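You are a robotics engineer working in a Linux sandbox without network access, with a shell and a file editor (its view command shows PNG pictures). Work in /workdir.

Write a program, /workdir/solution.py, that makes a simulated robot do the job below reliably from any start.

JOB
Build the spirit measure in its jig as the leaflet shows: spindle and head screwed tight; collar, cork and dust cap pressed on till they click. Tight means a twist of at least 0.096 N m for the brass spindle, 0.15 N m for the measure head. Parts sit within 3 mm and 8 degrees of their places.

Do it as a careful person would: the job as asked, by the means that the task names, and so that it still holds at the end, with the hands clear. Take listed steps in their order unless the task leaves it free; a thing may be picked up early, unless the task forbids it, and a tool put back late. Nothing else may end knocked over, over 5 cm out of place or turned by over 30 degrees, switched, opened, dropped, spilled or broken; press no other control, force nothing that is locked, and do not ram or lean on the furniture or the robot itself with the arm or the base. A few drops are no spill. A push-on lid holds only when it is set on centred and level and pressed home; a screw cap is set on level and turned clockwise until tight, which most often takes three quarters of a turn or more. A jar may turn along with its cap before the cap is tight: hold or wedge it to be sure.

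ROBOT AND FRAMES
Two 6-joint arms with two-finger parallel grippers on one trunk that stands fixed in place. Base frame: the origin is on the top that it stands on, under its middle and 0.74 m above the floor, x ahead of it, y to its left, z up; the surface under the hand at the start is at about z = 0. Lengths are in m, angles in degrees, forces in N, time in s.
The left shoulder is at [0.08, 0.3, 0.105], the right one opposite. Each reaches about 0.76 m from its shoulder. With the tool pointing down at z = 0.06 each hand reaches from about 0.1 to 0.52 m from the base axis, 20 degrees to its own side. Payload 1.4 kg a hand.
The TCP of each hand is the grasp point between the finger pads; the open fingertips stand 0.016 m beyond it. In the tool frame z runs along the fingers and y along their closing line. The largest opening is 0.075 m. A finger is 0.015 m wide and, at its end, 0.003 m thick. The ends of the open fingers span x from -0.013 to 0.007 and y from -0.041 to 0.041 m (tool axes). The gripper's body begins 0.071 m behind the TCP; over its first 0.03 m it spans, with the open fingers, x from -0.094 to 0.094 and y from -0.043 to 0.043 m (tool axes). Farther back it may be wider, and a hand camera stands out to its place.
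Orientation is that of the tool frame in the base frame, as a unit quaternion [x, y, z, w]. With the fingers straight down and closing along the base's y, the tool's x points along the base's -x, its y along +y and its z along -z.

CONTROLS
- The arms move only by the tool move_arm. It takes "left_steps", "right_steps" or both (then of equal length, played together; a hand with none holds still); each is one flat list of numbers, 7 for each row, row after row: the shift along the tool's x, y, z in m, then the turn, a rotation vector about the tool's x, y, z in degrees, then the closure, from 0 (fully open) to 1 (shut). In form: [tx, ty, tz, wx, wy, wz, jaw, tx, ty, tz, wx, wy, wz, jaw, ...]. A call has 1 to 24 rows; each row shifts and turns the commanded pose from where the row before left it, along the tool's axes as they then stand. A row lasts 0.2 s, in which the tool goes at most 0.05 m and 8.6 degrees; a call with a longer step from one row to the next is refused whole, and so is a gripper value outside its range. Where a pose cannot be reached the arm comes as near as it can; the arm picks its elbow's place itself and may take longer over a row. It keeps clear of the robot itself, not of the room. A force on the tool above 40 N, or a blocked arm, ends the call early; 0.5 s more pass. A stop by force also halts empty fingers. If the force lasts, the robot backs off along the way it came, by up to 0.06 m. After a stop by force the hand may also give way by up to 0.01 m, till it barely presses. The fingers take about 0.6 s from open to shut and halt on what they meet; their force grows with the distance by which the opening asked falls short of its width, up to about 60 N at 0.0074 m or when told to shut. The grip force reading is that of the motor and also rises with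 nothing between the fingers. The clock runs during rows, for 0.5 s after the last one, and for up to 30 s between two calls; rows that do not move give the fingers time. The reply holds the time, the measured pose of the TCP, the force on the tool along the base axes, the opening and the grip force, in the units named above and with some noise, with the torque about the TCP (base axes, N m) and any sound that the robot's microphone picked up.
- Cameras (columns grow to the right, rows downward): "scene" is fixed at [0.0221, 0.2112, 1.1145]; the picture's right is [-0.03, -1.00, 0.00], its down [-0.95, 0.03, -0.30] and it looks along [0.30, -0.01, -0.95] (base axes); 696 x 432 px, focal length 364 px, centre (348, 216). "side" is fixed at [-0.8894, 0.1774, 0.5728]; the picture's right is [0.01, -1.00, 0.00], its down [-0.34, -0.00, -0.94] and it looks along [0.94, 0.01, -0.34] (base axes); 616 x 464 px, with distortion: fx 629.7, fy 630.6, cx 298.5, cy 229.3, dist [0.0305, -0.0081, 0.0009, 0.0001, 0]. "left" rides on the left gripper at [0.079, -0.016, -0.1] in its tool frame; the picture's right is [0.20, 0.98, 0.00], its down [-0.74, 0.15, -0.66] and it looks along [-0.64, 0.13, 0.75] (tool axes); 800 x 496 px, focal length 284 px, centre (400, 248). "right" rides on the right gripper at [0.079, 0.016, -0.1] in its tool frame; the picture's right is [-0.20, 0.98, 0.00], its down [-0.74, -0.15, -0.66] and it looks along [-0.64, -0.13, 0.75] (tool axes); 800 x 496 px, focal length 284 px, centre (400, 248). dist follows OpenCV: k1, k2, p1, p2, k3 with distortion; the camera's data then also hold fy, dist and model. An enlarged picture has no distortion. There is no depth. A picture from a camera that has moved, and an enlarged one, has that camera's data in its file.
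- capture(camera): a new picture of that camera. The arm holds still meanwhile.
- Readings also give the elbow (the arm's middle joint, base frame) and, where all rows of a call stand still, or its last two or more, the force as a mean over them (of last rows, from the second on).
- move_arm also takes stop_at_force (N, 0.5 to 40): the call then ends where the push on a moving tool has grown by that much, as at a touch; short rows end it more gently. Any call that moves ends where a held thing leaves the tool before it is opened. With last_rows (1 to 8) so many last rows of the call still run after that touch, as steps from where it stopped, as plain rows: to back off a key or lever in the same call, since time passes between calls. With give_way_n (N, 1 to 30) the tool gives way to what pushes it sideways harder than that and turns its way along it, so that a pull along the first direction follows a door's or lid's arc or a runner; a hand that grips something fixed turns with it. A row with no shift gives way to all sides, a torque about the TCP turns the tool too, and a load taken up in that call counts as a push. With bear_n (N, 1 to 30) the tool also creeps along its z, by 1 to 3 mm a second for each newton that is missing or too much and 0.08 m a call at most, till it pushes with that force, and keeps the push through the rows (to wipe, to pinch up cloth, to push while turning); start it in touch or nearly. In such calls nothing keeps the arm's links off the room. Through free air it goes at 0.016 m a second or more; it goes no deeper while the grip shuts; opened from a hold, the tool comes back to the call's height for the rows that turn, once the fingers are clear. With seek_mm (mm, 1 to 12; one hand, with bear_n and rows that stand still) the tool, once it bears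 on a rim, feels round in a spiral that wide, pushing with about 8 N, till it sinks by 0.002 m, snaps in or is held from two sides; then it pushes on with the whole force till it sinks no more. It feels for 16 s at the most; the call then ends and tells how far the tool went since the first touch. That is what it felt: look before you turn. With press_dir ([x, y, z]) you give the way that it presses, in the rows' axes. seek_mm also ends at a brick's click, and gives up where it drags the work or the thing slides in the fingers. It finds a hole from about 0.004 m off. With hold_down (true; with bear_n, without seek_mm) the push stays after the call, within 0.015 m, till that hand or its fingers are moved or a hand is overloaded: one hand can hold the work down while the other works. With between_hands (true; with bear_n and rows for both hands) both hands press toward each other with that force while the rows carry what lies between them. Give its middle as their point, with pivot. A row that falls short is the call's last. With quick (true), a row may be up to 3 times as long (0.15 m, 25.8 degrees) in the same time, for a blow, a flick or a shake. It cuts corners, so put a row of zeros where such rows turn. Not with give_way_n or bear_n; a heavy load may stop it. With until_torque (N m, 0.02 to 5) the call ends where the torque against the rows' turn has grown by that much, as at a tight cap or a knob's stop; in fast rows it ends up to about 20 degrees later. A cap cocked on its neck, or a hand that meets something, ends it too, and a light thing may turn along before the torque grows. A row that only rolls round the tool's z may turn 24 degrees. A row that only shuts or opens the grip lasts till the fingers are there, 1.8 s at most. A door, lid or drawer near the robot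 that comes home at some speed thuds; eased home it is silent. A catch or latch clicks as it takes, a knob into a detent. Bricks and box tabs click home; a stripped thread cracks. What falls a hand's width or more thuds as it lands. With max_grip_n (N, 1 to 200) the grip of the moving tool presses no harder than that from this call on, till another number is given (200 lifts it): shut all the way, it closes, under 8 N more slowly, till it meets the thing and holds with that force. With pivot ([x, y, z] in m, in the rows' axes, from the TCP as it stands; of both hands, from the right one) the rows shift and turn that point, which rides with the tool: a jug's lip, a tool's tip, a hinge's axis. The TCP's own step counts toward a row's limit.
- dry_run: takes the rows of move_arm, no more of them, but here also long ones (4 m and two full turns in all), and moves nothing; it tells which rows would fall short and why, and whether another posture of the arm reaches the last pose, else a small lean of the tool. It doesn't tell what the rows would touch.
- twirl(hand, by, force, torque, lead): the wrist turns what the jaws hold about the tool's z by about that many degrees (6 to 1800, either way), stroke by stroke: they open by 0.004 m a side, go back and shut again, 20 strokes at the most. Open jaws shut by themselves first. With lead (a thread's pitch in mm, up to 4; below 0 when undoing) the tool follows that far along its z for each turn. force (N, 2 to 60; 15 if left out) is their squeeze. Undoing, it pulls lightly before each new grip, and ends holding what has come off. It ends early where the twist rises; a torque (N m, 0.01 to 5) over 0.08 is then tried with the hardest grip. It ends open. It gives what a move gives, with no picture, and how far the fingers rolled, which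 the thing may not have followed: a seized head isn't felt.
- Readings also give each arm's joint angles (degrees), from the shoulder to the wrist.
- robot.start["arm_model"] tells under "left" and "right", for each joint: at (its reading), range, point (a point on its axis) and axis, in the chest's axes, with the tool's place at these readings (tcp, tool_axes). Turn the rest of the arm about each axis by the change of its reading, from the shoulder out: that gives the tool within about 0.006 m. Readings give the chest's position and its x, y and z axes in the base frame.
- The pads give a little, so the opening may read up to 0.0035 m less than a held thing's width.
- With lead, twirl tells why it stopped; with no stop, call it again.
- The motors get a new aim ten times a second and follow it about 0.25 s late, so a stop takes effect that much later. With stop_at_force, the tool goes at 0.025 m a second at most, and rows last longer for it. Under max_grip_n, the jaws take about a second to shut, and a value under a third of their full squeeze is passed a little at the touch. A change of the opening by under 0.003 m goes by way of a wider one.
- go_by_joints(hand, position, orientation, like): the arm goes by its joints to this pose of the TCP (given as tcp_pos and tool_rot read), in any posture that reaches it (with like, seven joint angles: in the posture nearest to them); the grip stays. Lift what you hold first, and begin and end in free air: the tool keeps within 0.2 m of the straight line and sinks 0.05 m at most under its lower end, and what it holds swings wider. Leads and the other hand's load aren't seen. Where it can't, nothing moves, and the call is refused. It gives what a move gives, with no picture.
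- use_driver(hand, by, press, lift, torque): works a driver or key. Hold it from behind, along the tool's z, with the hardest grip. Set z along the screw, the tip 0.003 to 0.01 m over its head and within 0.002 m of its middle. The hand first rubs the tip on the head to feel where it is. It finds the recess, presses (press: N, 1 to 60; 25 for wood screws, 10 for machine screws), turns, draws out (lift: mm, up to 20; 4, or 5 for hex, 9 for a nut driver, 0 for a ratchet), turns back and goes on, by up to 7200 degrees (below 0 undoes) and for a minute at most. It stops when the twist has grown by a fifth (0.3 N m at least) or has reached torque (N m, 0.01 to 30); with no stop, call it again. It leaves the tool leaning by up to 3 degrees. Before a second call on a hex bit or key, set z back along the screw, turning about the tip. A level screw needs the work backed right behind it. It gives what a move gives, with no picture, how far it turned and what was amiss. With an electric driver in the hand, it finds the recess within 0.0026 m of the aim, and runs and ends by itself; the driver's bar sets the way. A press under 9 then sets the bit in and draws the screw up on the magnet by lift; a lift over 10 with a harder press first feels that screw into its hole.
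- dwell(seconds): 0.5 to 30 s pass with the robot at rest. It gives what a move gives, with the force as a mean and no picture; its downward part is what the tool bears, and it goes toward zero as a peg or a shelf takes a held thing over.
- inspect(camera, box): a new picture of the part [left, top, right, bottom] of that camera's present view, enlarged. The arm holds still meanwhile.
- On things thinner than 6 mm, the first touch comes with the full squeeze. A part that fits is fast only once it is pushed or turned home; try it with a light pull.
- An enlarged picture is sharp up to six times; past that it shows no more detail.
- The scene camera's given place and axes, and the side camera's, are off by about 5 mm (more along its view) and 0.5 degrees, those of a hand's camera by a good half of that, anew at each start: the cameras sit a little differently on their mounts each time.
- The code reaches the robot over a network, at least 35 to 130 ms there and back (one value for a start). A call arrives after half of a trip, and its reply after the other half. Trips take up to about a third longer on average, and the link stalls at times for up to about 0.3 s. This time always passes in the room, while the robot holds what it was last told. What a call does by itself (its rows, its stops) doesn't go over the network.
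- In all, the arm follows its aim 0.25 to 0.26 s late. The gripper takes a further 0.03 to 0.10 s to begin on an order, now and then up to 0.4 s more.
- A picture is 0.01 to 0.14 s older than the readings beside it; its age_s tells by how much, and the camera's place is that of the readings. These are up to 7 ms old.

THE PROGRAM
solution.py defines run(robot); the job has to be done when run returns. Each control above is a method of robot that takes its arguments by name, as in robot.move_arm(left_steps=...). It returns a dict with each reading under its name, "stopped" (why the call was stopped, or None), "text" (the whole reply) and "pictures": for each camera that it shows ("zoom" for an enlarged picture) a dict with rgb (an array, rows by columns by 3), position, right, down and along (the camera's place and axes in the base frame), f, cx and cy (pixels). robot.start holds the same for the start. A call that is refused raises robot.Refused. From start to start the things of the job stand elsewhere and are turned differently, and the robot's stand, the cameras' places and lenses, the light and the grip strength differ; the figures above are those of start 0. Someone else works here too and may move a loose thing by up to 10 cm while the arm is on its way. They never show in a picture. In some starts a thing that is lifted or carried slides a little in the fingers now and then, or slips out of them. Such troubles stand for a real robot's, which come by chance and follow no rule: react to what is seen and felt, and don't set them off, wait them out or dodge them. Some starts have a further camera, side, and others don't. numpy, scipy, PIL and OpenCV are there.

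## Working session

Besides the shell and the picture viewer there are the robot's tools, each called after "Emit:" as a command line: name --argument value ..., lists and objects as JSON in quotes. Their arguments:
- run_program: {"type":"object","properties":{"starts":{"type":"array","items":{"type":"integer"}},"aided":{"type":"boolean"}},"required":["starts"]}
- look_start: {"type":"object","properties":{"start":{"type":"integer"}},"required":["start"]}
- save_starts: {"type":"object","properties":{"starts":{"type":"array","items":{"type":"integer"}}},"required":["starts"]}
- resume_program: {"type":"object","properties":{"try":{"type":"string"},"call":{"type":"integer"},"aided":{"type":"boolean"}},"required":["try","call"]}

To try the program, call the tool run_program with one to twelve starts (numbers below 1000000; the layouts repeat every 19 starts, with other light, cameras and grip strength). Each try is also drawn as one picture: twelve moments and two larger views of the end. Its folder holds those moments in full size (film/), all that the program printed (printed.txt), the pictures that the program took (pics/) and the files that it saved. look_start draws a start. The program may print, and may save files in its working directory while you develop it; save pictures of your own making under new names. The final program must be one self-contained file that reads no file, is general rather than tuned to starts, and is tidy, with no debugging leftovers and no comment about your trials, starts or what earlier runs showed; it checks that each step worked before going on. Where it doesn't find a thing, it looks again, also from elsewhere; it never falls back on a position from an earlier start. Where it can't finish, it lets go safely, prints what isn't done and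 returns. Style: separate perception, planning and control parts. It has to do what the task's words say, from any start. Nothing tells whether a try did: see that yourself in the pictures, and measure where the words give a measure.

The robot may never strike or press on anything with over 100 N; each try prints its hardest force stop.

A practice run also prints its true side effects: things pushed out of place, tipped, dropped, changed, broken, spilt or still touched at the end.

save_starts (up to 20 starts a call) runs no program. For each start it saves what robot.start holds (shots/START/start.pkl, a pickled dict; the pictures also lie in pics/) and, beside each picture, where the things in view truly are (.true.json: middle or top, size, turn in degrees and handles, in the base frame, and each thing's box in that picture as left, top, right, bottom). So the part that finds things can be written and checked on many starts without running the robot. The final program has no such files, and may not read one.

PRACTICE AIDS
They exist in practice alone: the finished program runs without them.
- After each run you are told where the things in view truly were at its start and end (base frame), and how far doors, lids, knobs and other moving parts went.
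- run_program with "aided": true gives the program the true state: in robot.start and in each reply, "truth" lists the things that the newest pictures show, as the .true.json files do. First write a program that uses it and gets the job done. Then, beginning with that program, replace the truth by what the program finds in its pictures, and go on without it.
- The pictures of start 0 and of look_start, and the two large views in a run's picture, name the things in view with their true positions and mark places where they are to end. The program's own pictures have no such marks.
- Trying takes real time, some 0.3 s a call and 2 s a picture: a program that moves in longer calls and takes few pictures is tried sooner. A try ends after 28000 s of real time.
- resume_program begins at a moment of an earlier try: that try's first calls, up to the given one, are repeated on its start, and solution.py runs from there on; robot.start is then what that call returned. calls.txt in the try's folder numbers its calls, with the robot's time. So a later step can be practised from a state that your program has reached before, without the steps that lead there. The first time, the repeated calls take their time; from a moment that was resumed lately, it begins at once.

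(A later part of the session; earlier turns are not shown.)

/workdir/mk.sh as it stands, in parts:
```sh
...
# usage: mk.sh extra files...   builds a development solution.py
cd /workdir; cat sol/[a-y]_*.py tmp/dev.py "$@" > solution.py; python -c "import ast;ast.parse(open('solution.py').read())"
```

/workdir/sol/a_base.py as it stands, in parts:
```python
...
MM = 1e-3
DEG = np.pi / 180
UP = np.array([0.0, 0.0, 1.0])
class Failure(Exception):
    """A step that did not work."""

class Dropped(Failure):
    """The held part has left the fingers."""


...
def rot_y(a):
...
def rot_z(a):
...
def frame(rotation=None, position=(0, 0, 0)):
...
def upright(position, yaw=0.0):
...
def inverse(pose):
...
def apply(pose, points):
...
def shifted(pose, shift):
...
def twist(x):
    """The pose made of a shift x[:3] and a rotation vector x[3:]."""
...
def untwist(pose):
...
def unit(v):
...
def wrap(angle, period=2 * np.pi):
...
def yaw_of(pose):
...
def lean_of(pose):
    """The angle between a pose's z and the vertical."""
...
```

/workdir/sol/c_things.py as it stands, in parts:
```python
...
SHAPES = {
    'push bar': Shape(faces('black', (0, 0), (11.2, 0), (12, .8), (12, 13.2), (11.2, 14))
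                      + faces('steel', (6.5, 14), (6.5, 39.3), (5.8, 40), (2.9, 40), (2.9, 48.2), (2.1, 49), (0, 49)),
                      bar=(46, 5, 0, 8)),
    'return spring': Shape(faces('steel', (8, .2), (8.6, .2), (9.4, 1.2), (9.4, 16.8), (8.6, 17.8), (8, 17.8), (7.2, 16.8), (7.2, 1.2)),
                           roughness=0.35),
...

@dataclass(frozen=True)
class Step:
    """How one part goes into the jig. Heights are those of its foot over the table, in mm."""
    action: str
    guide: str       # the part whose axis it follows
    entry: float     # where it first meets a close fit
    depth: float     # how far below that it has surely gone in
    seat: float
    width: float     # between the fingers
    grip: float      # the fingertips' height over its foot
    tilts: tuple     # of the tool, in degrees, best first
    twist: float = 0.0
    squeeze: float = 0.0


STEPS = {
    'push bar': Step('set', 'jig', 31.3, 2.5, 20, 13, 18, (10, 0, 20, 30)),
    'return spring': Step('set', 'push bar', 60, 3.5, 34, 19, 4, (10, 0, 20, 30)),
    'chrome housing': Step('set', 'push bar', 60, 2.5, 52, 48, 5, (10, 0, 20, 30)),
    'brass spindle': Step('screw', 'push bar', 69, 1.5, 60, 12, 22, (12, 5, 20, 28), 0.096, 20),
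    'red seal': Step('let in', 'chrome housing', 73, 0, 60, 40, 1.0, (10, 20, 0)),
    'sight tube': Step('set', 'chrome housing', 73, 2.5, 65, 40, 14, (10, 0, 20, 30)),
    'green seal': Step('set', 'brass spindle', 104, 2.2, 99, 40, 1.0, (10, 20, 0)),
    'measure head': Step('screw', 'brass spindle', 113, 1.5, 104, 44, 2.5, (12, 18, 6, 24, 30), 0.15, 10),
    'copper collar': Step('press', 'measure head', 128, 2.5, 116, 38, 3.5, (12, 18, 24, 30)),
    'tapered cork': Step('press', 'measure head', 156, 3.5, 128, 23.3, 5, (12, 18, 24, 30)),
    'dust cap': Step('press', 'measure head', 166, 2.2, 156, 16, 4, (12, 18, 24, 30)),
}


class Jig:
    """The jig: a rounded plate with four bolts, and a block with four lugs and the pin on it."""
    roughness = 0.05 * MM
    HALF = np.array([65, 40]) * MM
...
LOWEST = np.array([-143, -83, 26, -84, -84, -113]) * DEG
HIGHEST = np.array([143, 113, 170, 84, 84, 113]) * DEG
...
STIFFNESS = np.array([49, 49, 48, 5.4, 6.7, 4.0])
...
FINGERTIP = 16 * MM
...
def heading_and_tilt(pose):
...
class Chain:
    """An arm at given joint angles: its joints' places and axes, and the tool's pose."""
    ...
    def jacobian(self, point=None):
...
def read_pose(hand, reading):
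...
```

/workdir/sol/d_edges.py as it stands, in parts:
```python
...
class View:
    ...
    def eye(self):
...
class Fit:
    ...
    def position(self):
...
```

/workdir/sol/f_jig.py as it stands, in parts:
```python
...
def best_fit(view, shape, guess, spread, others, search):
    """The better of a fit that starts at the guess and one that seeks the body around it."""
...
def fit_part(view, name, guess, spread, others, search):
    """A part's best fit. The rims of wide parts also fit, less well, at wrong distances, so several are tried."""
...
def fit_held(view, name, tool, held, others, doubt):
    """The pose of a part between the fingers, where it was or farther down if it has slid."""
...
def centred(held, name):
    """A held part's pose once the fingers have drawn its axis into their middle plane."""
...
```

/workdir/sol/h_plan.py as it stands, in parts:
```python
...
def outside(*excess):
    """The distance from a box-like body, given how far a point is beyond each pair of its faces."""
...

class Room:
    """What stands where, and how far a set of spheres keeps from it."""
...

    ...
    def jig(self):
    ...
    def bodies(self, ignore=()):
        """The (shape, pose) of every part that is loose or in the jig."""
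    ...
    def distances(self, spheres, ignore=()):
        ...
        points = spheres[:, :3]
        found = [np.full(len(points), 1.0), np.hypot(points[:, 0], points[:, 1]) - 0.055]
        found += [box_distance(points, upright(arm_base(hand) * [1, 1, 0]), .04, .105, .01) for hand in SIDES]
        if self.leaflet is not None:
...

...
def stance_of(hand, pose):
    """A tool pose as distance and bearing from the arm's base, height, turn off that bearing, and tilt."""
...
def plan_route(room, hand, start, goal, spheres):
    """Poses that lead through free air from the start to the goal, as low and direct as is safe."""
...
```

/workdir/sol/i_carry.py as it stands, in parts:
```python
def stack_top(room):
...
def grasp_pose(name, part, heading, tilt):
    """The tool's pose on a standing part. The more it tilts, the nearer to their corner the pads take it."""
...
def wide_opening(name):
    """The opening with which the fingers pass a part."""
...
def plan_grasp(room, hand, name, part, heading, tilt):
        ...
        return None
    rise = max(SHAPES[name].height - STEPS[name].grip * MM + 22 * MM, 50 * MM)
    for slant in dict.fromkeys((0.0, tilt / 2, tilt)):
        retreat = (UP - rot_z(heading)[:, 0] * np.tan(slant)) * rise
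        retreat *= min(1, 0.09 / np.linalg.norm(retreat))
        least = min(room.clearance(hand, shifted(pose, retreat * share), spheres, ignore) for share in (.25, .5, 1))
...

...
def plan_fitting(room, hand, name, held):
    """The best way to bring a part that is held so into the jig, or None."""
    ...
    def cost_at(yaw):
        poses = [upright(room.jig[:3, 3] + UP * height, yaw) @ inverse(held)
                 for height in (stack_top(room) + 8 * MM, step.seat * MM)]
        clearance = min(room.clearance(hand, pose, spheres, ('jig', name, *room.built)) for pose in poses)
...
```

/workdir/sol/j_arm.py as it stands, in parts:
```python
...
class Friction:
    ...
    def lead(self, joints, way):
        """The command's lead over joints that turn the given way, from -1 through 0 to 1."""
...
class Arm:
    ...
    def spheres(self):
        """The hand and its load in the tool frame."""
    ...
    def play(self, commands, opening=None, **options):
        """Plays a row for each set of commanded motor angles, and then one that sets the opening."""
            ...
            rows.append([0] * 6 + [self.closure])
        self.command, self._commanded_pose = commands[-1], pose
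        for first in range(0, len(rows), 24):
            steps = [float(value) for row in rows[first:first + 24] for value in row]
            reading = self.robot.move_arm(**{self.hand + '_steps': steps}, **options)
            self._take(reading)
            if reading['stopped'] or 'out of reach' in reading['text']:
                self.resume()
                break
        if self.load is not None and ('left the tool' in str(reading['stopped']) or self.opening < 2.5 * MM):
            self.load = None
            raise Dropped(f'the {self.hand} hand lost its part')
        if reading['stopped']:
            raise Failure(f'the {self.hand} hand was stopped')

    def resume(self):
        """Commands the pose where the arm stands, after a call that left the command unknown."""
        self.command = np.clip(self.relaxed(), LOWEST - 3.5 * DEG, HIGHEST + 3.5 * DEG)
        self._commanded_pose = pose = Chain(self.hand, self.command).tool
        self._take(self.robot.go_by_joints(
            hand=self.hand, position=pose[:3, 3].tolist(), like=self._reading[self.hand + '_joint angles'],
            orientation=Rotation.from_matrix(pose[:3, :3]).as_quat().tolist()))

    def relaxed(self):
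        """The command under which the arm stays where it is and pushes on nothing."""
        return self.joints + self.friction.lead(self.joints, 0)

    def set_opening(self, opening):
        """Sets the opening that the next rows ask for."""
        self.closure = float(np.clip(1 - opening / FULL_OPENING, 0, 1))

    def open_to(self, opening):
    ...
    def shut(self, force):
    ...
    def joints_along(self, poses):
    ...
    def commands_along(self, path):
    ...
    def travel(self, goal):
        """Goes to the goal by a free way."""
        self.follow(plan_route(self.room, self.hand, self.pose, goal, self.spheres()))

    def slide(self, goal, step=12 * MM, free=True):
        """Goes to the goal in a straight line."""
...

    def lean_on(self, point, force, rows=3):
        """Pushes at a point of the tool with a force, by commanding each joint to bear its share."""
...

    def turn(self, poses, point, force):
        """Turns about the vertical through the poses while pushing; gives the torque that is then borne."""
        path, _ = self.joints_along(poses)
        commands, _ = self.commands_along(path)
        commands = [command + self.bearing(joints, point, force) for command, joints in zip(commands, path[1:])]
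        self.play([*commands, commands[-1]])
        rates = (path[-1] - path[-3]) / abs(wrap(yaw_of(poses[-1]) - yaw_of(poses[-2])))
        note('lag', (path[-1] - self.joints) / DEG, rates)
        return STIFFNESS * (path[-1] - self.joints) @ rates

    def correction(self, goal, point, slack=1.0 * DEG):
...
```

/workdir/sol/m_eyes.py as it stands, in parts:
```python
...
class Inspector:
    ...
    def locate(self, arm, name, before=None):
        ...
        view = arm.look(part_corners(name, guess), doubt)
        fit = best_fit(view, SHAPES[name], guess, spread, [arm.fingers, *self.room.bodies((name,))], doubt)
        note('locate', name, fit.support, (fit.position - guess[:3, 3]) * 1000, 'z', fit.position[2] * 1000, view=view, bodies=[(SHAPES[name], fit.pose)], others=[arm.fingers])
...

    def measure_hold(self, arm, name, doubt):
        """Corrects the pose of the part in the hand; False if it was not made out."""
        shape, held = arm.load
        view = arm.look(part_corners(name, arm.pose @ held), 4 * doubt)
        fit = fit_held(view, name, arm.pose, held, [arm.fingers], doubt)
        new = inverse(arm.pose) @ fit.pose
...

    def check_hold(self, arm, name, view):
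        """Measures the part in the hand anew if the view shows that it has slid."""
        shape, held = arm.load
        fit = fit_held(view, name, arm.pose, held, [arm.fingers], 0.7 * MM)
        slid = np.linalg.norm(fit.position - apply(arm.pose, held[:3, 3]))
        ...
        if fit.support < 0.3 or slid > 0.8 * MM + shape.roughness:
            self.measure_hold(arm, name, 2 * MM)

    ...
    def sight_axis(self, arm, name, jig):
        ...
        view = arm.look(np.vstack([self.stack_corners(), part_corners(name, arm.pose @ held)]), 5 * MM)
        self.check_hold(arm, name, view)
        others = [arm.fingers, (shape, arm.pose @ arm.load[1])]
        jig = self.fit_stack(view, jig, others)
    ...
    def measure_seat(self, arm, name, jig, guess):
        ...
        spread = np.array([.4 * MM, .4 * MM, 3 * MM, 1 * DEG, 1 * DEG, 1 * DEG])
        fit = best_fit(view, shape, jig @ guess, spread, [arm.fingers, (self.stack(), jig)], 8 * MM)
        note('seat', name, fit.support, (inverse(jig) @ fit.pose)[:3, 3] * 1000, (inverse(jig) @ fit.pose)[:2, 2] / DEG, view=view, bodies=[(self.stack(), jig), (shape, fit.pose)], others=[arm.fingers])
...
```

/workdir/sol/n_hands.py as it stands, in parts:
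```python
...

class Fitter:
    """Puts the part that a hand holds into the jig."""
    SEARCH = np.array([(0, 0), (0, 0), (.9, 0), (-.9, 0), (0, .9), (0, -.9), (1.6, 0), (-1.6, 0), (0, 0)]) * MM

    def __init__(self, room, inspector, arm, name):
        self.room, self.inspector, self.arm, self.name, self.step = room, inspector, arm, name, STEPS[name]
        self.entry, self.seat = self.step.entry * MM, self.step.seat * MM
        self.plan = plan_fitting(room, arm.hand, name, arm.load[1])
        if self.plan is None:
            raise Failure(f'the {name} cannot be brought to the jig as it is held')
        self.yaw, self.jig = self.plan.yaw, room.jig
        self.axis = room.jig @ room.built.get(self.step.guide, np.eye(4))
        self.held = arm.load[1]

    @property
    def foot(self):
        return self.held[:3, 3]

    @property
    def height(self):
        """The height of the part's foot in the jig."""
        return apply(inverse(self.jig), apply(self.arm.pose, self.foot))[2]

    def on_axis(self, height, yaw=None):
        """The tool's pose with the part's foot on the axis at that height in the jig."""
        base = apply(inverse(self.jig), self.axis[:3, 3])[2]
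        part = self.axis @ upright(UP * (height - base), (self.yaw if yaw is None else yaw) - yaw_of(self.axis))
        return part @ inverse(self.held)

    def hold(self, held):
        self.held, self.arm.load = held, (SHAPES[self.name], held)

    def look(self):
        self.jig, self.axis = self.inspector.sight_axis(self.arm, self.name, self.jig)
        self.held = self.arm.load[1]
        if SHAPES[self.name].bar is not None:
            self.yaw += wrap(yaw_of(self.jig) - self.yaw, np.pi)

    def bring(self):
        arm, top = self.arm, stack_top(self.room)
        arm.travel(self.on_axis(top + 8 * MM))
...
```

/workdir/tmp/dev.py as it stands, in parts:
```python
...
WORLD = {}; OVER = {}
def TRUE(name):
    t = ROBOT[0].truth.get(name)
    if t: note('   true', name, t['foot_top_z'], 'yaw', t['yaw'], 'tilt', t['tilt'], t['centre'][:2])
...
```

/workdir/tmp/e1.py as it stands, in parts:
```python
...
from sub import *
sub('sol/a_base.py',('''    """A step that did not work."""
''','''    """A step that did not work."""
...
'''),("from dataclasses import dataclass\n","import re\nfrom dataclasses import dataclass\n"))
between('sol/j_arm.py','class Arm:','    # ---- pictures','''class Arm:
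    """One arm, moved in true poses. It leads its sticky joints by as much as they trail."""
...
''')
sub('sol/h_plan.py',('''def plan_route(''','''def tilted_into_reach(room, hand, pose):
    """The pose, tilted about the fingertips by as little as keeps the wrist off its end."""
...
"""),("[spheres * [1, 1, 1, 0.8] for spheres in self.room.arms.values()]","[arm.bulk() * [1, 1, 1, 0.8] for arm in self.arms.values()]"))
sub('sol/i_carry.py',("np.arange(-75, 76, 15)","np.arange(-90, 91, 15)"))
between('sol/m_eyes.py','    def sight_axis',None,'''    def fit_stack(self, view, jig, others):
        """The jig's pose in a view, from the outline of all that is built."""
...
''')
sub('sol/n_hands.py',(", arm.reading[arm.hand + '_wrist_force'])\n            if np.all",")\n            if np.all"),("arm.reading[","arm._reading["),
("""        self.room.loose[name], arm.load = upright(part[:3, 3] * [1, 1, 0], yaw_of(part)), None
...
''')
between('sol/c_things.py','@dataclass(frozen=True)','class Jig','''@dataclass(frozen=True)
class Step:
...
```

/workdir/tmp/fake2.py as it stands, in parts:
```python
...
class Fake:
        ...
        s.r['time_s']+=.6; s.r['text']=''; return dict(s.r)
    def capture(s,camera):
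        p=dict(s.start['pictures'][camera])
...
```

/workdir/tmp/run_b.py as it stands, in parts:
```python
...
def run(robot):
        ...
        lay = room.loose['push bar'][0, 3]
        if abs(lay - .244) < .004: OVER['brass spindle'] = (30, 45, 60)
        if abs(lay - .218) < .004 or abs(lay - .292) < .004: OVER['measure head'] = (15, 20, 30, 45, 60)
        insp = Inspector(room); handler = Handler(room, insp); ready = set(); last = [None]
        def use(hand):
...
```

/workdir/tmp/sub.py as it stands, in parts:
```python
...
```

```bash
cd /workdir; python - <<'E'
exec(open('tmp/sub.py').read())
# room: trunk
sub('sol/h_plan.py',[('''        found = [np.full(len(points), 1.0), np.hypot(points[:, 0], points[:, 1]) - 0.055]
''','''        found = [outside(np.hypot(points[:, 0], points[:, 1]) - 0.05, points[:, 2] - 0.11), mast_distance(points)]
'''),
('''class Room:''','''def mast_distance(points):
    """The distance from the pole that leans backward on the robot's trunk."""
    along, points = rot_y(-25 * DEG)[:, 2], points - UP * 0.1
    return np.linalg.norm(points - np.outer(np.maximum(points @ along, 0), along), axis=1) - 0.025


class Room:''')])
sub('sol/i_carry.py',[('''    rise = max(SHAPES[name].height - STEPS[name].grip * MM + 22 * MM, 50 * MM)
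''','''    rise = max(SHAPES[name].height - STEPS[name].grip * MM + 18 * MM, 68 * MM - part[2, 3])
'''),('min(1, 0.09 / np','min(1, 0.1 / np')])
between('sol/c_things.py','@dataclass(frozen=True)','class Jig','''@dataclass(frozen=True)
class Step:
    """How one part goes into the jig. Heights are those of its foot over the table, in mm."""
    action: str
    guide: str            # the part whose axis it follows
    entry: float          # where it first meets a close fit
    depth: float          # how far below that it has surely gone in
    seat: float
    width: float          # between the fingers
    grip: float           # the fingertips' height over its foot
    tilts: tuple          # of the tool, in degrees, best first
    turns: float = 0.0    # from the start of its thread to its seat
    twist: float = 0.0    # that makes it tight, in N m
    squeeze: float = 0.0  # for screwing it in or pressing it on, in N


STEPS = {
    'push bar': Step('set', 'jig', 31.3, 5, 20, 13, 18, (10, 0, 20)),
    'return spring': Step('set', 'push bar', 60, 5, 34, 19, 4, (10, 0, 20)),
    'chrome housing': Step('set', 'push bar', 60, 4.5, 52, 48, 5, (10, 0, 20)),
    'brass spindle': Step('screw', 'push bar', 69, 1.5, 60, 12, 22, (12, 5, 20), 6, 0.096, 60),
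    'red seal': Step('let in', 'chrome housing', 73, 0, 60, 40, 1.0, (10, 20, 0)),
    'sight tube': Step('set', 'chrome housing', 73, 4.5, 65, 40, 14, (10, 0, 20)),
    'green seal': Step('set', 'brass spindle', 104, 2.8, 99, 40, 1.0, (10, 20, 0)),
    'measure head': Step('screw', 'brass spindle', 113, 2.8, 104, 44, 3.5, (12, 18, 6, 24, 30), 3, 0.15, 40),
    'copper collar': Step('press', 'measure head', 128, 5, 116, 38, 3.5, (12, 18, 24, 30), squeeze=38),
    'tapered cork': Step('press', 'measure head', 156, 5, 128, 23.3, 5, (12, 18, 24, 30), squeeze=38),
    'dust cap': Step('press', 'measure head', 166, 4.5, 156, 16, 4, (12, 18, 24, 30), squeeze=38),
}
PITCH = 1 * MM


''')
between('sol/j_arm.py','        self.command, self._commanded_pose = commands[-1], pose','    def relaxed','''        self.command, self._commanded_pose = commands[-1], pose
        for first in range(0, len(rows), 24):
            steps = [float(value) for row in rows[first:first + 24] for value in row]
            reading = self.robot.move_arm(**{self.hand + '_steps': steps}, **options)
            self._take(reading)
            DATA.append(('call', CLOCK[0], self.hand, self.command, self.joints, reading[self.hand + '_wrist_force'], reading[self.hand + '_wrist_torque'], self.opening))
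            if reading['stopped'] or 'out of reach' in reading['text']:
                self._commanded_pose = read_pose(self.hand, reading)
                self.relax()
                break
        if self.load is not None and ('left the tool' in str(reading['stopped']) or self.opening < 2.5 * MM):
            self.load = None
            raise Dropped(f'the {self.hand} hand lost its part')
        if reading['stopped']:
            raise Stopped(f'the {self.hand} hand was stopped')

    def relax(self):
        """Commands the pose where the arm stands. Rows add up with small errors, which this also clears."""
        command = np.clip(self.relaxed(), LOWEST - 3.5 * DEG, HIGHEST + 3.5 * DEG)
        pose = Chain(self.hand, command).tool
        try:
            self._take(self.robot.go_by_joints(
                hand=self.hand, position=pose[:3, 3].tolist(), like=self._reading[self.hand + '_joint angles'],
                orientation=Rotation.from_matrix(pose[:3, :3]).as_quat().tolist()))
            self.command, self._commanded_pose = command, pose
        except self.robot.Refused as e:
            note('REFUSED', e)
            self.play([command])

''')
sub('sol/a_base.py','class Dropped','''class Stopped(Failure):
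    """The robot has ended a move early."""


class Dropped''')
sub('sol/j_arm.py',[('''        self.follow(plan_route(self.room, self.hand, self.pose, goal, self.spheres()))
''','''        self.follow(plan_route(self.room, self.hand, self.pose, goal, self.spheres()))
        self.relax()
'''),
('''    def lean_on(''','''    def before_dip(self, pose, point, depth):
        """The pose from which a dip of that depth leads to the given one."""
        chain = self.chain
        angle, pivot = depth / chain.jacobian(apply(pose, point))[2, 1], frame(None, chain.points[1])
        return pivot @ twist(np.r_[0, 0, 0, chain.axes[1] * angle]) @ inverse(pivot) @ pose

    def wiggle(self):
        """Eases the wrist's friction to each side in turn, so that a bevel can guide what is lowered onto it."""
        ease = 0.9 * (self.friction.lead(self.joints, 1) - self.friction.lead(self.joints, 0))
        middle = np.r_[self.command[:3] + [0, 0.5 * DEG, 0], self.command[3:]]
        ways = [(0, 0, 0, pitch, yaw, 0) for pitch, yaw in ((1, 1), (1, -1), (-1, -1), (-1, 1))]
        self.play([*(middle + ease * np.repeat(ways, 2, 0)), self.command])

    def lean_on('''),
('''    def turn(self, poses, point, force):
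        """Turns about the vertical through the poses while pushing; gives the torque that is then borne."""
        path, _ = self.joints_along(poses)
        commands, _ = self.commands_along(path)
        commands = [command + self.bearing(joints, point, force) for command, joints in zip(commands, path[1:])]
        self.play([*commands, commands[-1]])
        rates = (path[-1] - path[-3]) / abs(wrap(yaw_of(poses[-1]) - yaw_of(poses[-2])))
        note('lag', (path[-1] - self.joints) / DEG, rates)
        return STIFFNESS * (path[-1] - self.joints) @ rates
''','''    def turn(self, poses, point, force, **options):
        """Turns about the vertical from the first pose through the others while pushing.

        Gives the torque about the turn's axis that the joints then bear beyond their friction.
        """
        path = np.delete(self.joints_along(poses)[0], [0, -2], 0)
        commands, _ = self.commands_along(path)
        commands = [command + self.bearing(joints, point, force) for command, joints in zip(commands, path[1:])]
        self.play([*commands, commands[-1]], **options)
        rates = (path[-1] - path[-2]) / abs(wrap(yaw_of(poses[-1]) - yaw_of(poses[-2])))
        note('lag', (path[-1] - self.joints) / DEG, rates)
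        return STIFFNESS * (path[-1] - self.joints) @ rates
''')])
sub('sol/m_eyes.py',[("fit = best_fit(view, SHAPES[name], guess, spread, [arm.fingers, *self.room.bodies((name,))], doubt)","fit = fit_part(view, name, guess, spread, [arm.fingers, *self.room.bodies((name,))], doubt)"),
("    def measure_hold(self, arm, name, doubt):","    def measure_hold(self, arm, name, doubt, others=()):"),
("fit = fit_held(view, name, arm.pose, held, [arm.fingers], doubt)","fit = fit_held(view, name, arm.pose, held, [arm.fingers, *others], doubt)"),
("view = arm.look(part_corners(name, arm.pose @ held), 4 * doubt)","corners = part_corners(name, arm.pose @ held)\n        view = arm.look([corners, corners - UP * 10 * MM], 4 * doubt)"),
("    def check_hold(self, arm, name, view):","    def check_hold(self, arm, name, view, others=()):"),
("fit = fit_held(view, name, arm.pose, held, [arm.fingers], 0.7 * MM)","fit = fit_held(view, name, arm.pose, held, [arm.fingers, *others], 0.7 * MM)"),
("            self.measure_hold(arm, name, 2 * MM)","            self.measure_hold(arm, name, (2 if fit.support < 0.4 else 1) * MM, others)"),
("        self.check_hold(arm, name, view)\n","        self.check_hold(arm, name, view, [(self.stack(), jig)])\n"),
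("fit = best_fit(view, shape, jig @ guess, spread, [arm.fingers, (self.stack(), jig)], 8 * MM)","""others = [arm.fingers, (self.stack(), jig)]
        fit = best_fit(view, shape, jig @ guess, spread, others, 8 * MM)"""),
])
between('sol/n_hands.py','class Fitter:',None,'''class Fitter:
    """Puts the part that a hand holds into the jig."""
    SEARCH = np.array([(0, 0), (0, 0), (1.1, 0), (-1.1, 0), (0, .9), (0, -.9), (2, 0), (-2, 0), (0, 0)]) * MM

    def __init__(self, room, inspector, arm, name):
        self.room, self.inspector, self.arm, self.name, self.step = room, inspector, arm, name, STEPS[name]
        self.entry, self.seat = self.step.entry * MM, self.step.seat * MM
        self.plan = plan_fitting(room, arm.hand, name, arm.load[1])
        if self.plan is None:
            raise Failure(f'the {name} cannot be brought to the jig as it is held')
        self.yaw, self.jig = self.plan.yaw, room.jig
        self.axis = room.jig @ room.built.get(self.step.guide, np.eye(4))
        self.held = arm.load[1]
        self.turned = 0.0

    @property
    def foot(self):
        return self.held[:3, 3]

    @property
    def height(self):
        """The height of the part's foot in the jig."""
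        return apply(inverse(self.jig), apply(self.arm.pose, self.foot))[2]

    @property
    def off_axis(self):
        return np.linalg.norm(apply(inverse(self.axis) @ self.arm.pose, self.foot)[:2])

    def on_axis(self, height, turn=0.0):
        """The tool's pose with the part's foot on the axis at that height in the jig, turned clockwise."""
        base = apply(inverse(self.jig), self.axis[:3, 3])[2]
        return self.axis @ upright(UP * (height - base), self.yaw - turn - yaw_of(self.axis)) @ inverse(self.held)

    def hold(self, held):
        self.held, self.arm.load = held, (SHAPES[self.name], held)

    def look(self):
        self.jig, self.axis = self.inspector.sight_axis(self.arm, self.name, self.jig)
        self.held = self.arm.load[1]
        if SHAPES[self.name].bar is not None:
            self.yaw += wrap(yaw_of(self.jig) - self.yaw, np.pi)

    def bring(self):
        arm, top = self.arm, stack_top(self.room)
        arm.travel(self.on_axis(top + 14 * MM))
        self.look()
        if top > self.entry + 2 * MM:
            if self.height > top + 9 * MM:
                arm.slide(self.on_axis(top + 6 * MM), 5 * MM)
            for _ in range(3):
                if self.off_axis < 1.2 * MM:
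                    break
                arm.nudge(arm.correction(self.on_axis(self.height), self.foot))
        arm.slide(self.on_axis(self.entry + 4.5 * MM), 8 * MM)

    def line_up(self, offset):
        """Brings the foot over the entry, onto the arc along which the shoulder will lower it."""
        arm, moves = self.arm, 0
        self.look()
        for attempt in range(10):
            gap = np.clip(self.height - self.entry, 2.3 * MM, 5.5 * MM)
            goal = arm.before_dip(shifted(self.on_axis(self.entry - 0.5 * MM), offset), self.foot, gap + 0.5 * MM)
            miss = apply(goal - arm.pose, self.foot)
            turn = np.linalg.norm(untwist(goal @ inverse(arm.pose))[3:])
            note('line', miss * 1000, turn / DEG, 'over', (self.height - self.entry) * 1000)
            if np.linalg.norm(miss) < (0.5 + 0.04 * attempt) * MM and turn < 1.8 * DEG:
                return
            if np.linalg.norm(miss) > 5 * MM or turn > 4 * DEG:
                arm.slide(goal, 5 * MM)
                moves += 4
            else:
                arm.nudge(arm.correction(goal, self.foot))
                moves += 1
            if moves >= 4:
                self.look()
                moves = 0

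    def sink(self):
        """Lowers the part onto the entry and bears lightly on it; True if it has gone in."""
        arm, inside = self.arm, self.entry - self.step.depth * MM
        if self.step.action == 'let in':
            arm.dip(self.foot, self.height - self.entry + 4.5 * MM)
            self.look()
            self.report('seen')
            return self.off_axis < 1.0 * MM
        arm.dip(self.foot, self.height - self.entry + 8 * MM)
        self.report('dip')
        if self.height > inside - 1 * MM:
            arm.wiggle()
            self.report('wiggle')
        if inside < self.height < self.entry - 3 * MM:
            arm.dip(self.foot, 4 * MM)
            self.report('dip')
        self.look()
        self.report('seen')
        return self.height < inside and self.off_axis < 3 * MM

    def judge_distance(self):
        """A part that stands on the entry shows how its distance from the camera was misjudged."""
        sight = unit(self.foot - self.arm.mount[:3, 3])
        farther = (self.entry - self.height) / (self.arm.pose[2, :3] @ sight)
        most = 6 * SHAPES[self.name].roughness
        note('farther', farther * 1000)
        self.hold(shifted(self.held, sight * np.clip(0.7 * farther, -most, most)))

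    def enter(self):
        for ahead, across in self.SEARCH:
            self.line_up(rot_z(heading_and_tilt(self.arm.pose)[0]) @ [ahead, across, 0])
            if self.sink():
                return
            if self.step.action != 'let in':
                self.judge_distance()
            self.arm.dip(self.foot, self.height - self.entry - 4.5 * MM)
        raise Failure(f'the {self.name} does not go in')

    def report(self, word):
        arm = self.arm
        local = apply(inverse(self.axis), apply(arm.pose, self.foot))
        note(word, 'h', self.height * 1000, 'off', local[:2] * 1000, 'lean', lean_of(inverse(self.axis) @ arm.pose @ self.held) / DEG, 'w', arm.opening * 1000, arm._reading[arm.hand + '_wrist_force'], arm._reading[arm.hand + '_wrist_torque'], (arm.command - arm.joints) / DEG)

    def lower(self, height):
        """Lets the part down along its guide till it rests."""
        arm = self.arm
        if self.height > height + 2 * MM:
            arm.slide(self.on_axis(height - 1 * MM), 4 * MM, free=False)
            self.report('lower')
        for _ in range(3):
            if self.height < height + 0.8 * MM:
                return
            before = self.height
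            arm.dip(self.foot, self.height - height + 4 * MM)
            arm.wiggle()
            self.report('lower')
            if before - self.height < 1 * MM:
                return

    @property
    def clicked(self):
        return [sound for sound in self.arm.sounds if sound in ('snap', 'pop')][-1:] == ['snap']

    def press(self):
        self.arm.shut(self.step.squeeze)
        for force in (4, 8, 12, 16, 20, 24):
            if self.clicked:
                break
            self.arm.lean_on(self.foot, -UP * force)
            self.report('press %d' % force)
        self.arm.lean_on(self.foot, -UP * 2)
        self.report('eased')

    def sweep(self, height, start, end, step=8 * DEG):
        """The poses of a turn about the axis, from one angle of the stroke to another."""
        count = max(2, int(np.ceil(abs(end - start) / step)))
        return [self.on_axis(height, turn) for turn in np.linspace(start, end, count + 1)]

    @property
    def stroke_angle(self):
        """How far the hand stands turned from the start of its stroke."""
        turn = heading_and_tilt(self.on_axis(0.0))[0] - heading_and_tilt(self.arm.pose)[0]
        return wrap(turn - self.plan.stroke / 2) + self.plan.stroke / 2

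    def open_and_turn_back(self, height, angle):
        arm = self.arm
        arm.open_to(self.step.width * MM + 14 * MM)
        self.held = inverse(grasp_pose(self.name, np.eye(4), *self.grasp))
        arm.follow(self.sweep(height, self.stroke_angle, angle)[1:])
        arm.relax()

    def grip_anew(self, height):
        """Opens, turns back and takes hold again; gives the part's height as it is then seen."""
        arm = self.arm
        self.open_and_turn_back(height, 0.0)
        self.jig, fit = self.inspector.measure_seat(arm, self.name, self.jig, upright(UP * height))
        self.axis, height, nominal = self.jig @ upright(fit.position), fit.position[2], self.held
        for _ in range(2):
            if np.linalg.norm(apply(self.on_axis(height) - arm.pose, self.foot)) > 2 * MM:
                arm.nudge(arm.correction(self.on_axis(height), self.foot))
        arm.shut(self.step.squeeze)
        self.hold(centred(inverse(arm.pose) @ self.on_axis(height) @ nominal, self.name))
        self.report('shut')
        return height

    def stroke(self, height):
        """Turns briskly while the seat is far, then in short steps; True once the twist shows that it is tight."""
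        arm, push, wanted = self.arm, -UP * 1.5, 1.5 * self.step.twist
        angle = self.stroke_angle
        free = min(self.step.turns * 2 * np.pi - self.turned - 90 * DEG, self.plan.stroke - angle)
        if free > 15 * DEG:
            self.report('stroke %.0f twist %.3f' % (self.turned / DEG, arm.turn(self.sweep(height, angle, angle + free), self.foot, push)))
            angle, self.turned = angle + free, self.turned + free
        strained, baseline = 0.0, np.median(self.idle[-5:] or [0])
        while angle < self.plan.stroke - 3 * DEG + (strained > 0) * 15 * DEG:
            more = (5 if strained else 10) * DEG
            try:
                torque = arm.turn(self.sweep(height, angle, angle + more, 4 * DEG), self.foot, push, **OVER.get('opt', {}))
            except Stopped:
                self.report('STOPPED'); TRUE(self.name, True); angle = self.stroke_angle; OVER['opt'] = {}
                continue
            angle, self.turned = angle + more, self.turned + more
            self.report('step %.0f twist %.3f base %.3f' % (self.turned / DEG, torque, baseline))
            if strained or torque - baseline > 0.05: TRUE(self.name, True)
            if torque - baseline > OVER.get(self.name, wanted) or strained > 22 * DEG:
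                return True
            if torque - baseline > 0.6 * self.step.twist:
                strained += more
            else:
                strained = 0.0
                self.idle.append(torque)
                baseline = np.median(self.idle[-5:])
        return False

    def screw(self):
        self.grasp, self.idle, height = heading_and_tilt(inverse(self.held)), [], self.height
        OVER['opt'] = dict(OVER.get('use', {}))
        self.arm.shut(self.step.squeeze)
        while not self.stroke(height):
            if self.turned > (self.step.turns + 2) * 2 * np.pi:
                raise Failure(f'the {self.name} does not get tight')
            height = self.grip_anew(height)
            TRUE(self.name)
        self.arm.relax()
        self.report('relaxed')
        straightest = stance_of(self.arm.hand, self.on_axis(height))[3]
        self.open_and_turn_back(height, np.clip(straightest, 0, self.plan.stroke))

    def let_go(self):
        arm, room = self.arm, self.room
        yaw = yaw_of(inverse(self.jig) @ arm.pose @ self.held)
        arm.open_to(wide_opening(self.name))
        top = max(stack_top(room), self.seat + SHAPES[self.name].height)
        arm.withdraw(UP * (top + 6 * MM - apply(arm.pose, UP * FINGERTIP)[2]))
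        _, fit = self.inspector.measure_seat(arm, self.name, self.jig, upright(UP * self.seat, yaw))
        room.built[self.name] = upright([*np.clip(fit.position[:2], -0.7 * MM, 0.7 * MM), self.seat], yaw_of(fit.pose))

    def run(self):
        self.arm.sounds.clear()
        self.bring()
        self.enter()
        CHECKPOINT(self.name + ' in', self)
        self.finish()

    def finish(self):
        if self.step.action == 'set':
            self.lower(self.seat)
        if self.step.action == 'press':
            self.lower(self.seat + 2 * MM)
            self.press()
        if self.step.action == 'screw':
            self.screw()
        self.let_go()
''')
sub('sol/i_carry.py',"stack_top(room) + 8 * MM","stack_top(room) + 14 * MM")
sub('tmp/dev.py',[("def TRUE(name):\n","def TRUE(name, fresh=False):\n    if fresh: ROBOT[0].capture(camera='scene')\n")])
sub('tmp/run_b.py',[("""        if abs(lay - .244) < .004: OVER['brass spindle'] = (30, 45, 60)
        if abs(lay - .218) < .004 or abs(lay - .292) < .004: OVER['measure head'] = (15, 20, 30, 45, 60)
""","""        k = int(round(abs(robot.start['pictures']['scene']['position'][0]) * 1e4))
        if k % 2: OVER['use'] = dict(until_torque=0.06)
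        if k % 3 == 0: OVER['brass spindle'] = .25; OVER['measure head'] = .38
        note('OVER', OVER)
""")])
sub('tmp/fake2.py',"    def capture(s,camera):","""    def go_by_joints(s,hand,position,orientation,like):
        s.p[hand]=frame(Rotation.from_quat(orientation).as_matrix(),position); s.upd(hand); s.r['time_s']+=.8; s.r['text']=''; return dict(s.r)
    def capture(s,camera):""")
E
./mk.sh tmp/run_b.py; python tmp/fake2.py 1 | cut -c1-150 | grep -v lag | head -70; python - <<'E'
import pickle
for n in range(38):
    k=int(round(abs(pickle.load(open(f'/workdir/shots/{n}/start.pkl','rb'))['pictures']['scene']['position'][0])*1e4)); print(n,k%2,k%3==0,end=' | ')
E
```

```text
FAILED the right hand has no free way
   76 ===== push bar
   76 grasp right 10.00 65.22
  109 ===== return spring
  109 grasp right 10.00 38.99
  129 ===== chrome housing
  129 relay right 40.00 [ 0.25 -0.03  0.  ]
  129 FAILURE chrome housing the right hand has no free way
  137 ===== chrome housing
  137 relay right 40.00 [ 0.25 -0.03  0.  ]
  153 FAILURE chrome housing the right hand has no free way 11.197591543197632 [152.5999999999996]
left [ 75.15  -6.36 108.89  76.8   -0.15  -0.15] [ 0.2  75.    0.13  0.    0.02] [ 0.59 -1.02]
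right [120.16 -41.74 147.32  44.35  28.56  40.16] [  0.19 103.42   0.07 -31.01  39.91] [0.32 0.3 ]
0 1 False | 1 0 False | 2 1 False | 3 0 False | 4 1 False | 5 1 False | 6 0 False | 7 0 False | 8 1 False | 9 1 True | 10 1 False | 11 0 False | 12 0 True | 13 1 False | 14 1 False | 15 1 False | 16 1 False | 17 1 False | 18 0 False | 19 1 False | 20 1 True | 21 0 True | 22 1 False | 23 0 False | 24 1 False | 25 1 True | 26 1 True | 27 0 False | 28 1 True | 29 0 False | 30 1 True | 31 0 False | 32 0 False | 33 1 False | 34 1 False | 35 0 False | 36 0 False | 37 0 False | Traceback (most recent call last):
  File "<stdin>", line 3, in <module>
  File "<string>", line 5, in sub
TypeError: 'in <string>' requires string as left operand, not tuple
```

```bash
cd /workdir; d=$(ls -td /tmp/bash_jobs.$UID/* | head -3); for x in $d; do echo $x; ls -la $x; done; grep -l "def before_dip" -r /tmp/bash_jobs.$UID/ 2>/dev/null
```

```text
/tmp/bash_jobs.1000/2fa5cfad36ca
total 20
drwx------ 2 agent agent 4096 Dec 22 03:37 .
drwx------ 3 agent agent 4096 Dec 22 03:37 ..
-rw-r--r-- 1 agent agent    5 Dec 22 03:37 pid
-rw-r--r-- 1 agent agent    0 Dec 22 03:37 stderr
-rw-r--r-- 1 agent agent   33 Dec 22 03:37 stdout
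-rw-r--r-- 1 agent agent  312 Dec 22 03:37 waiter
```

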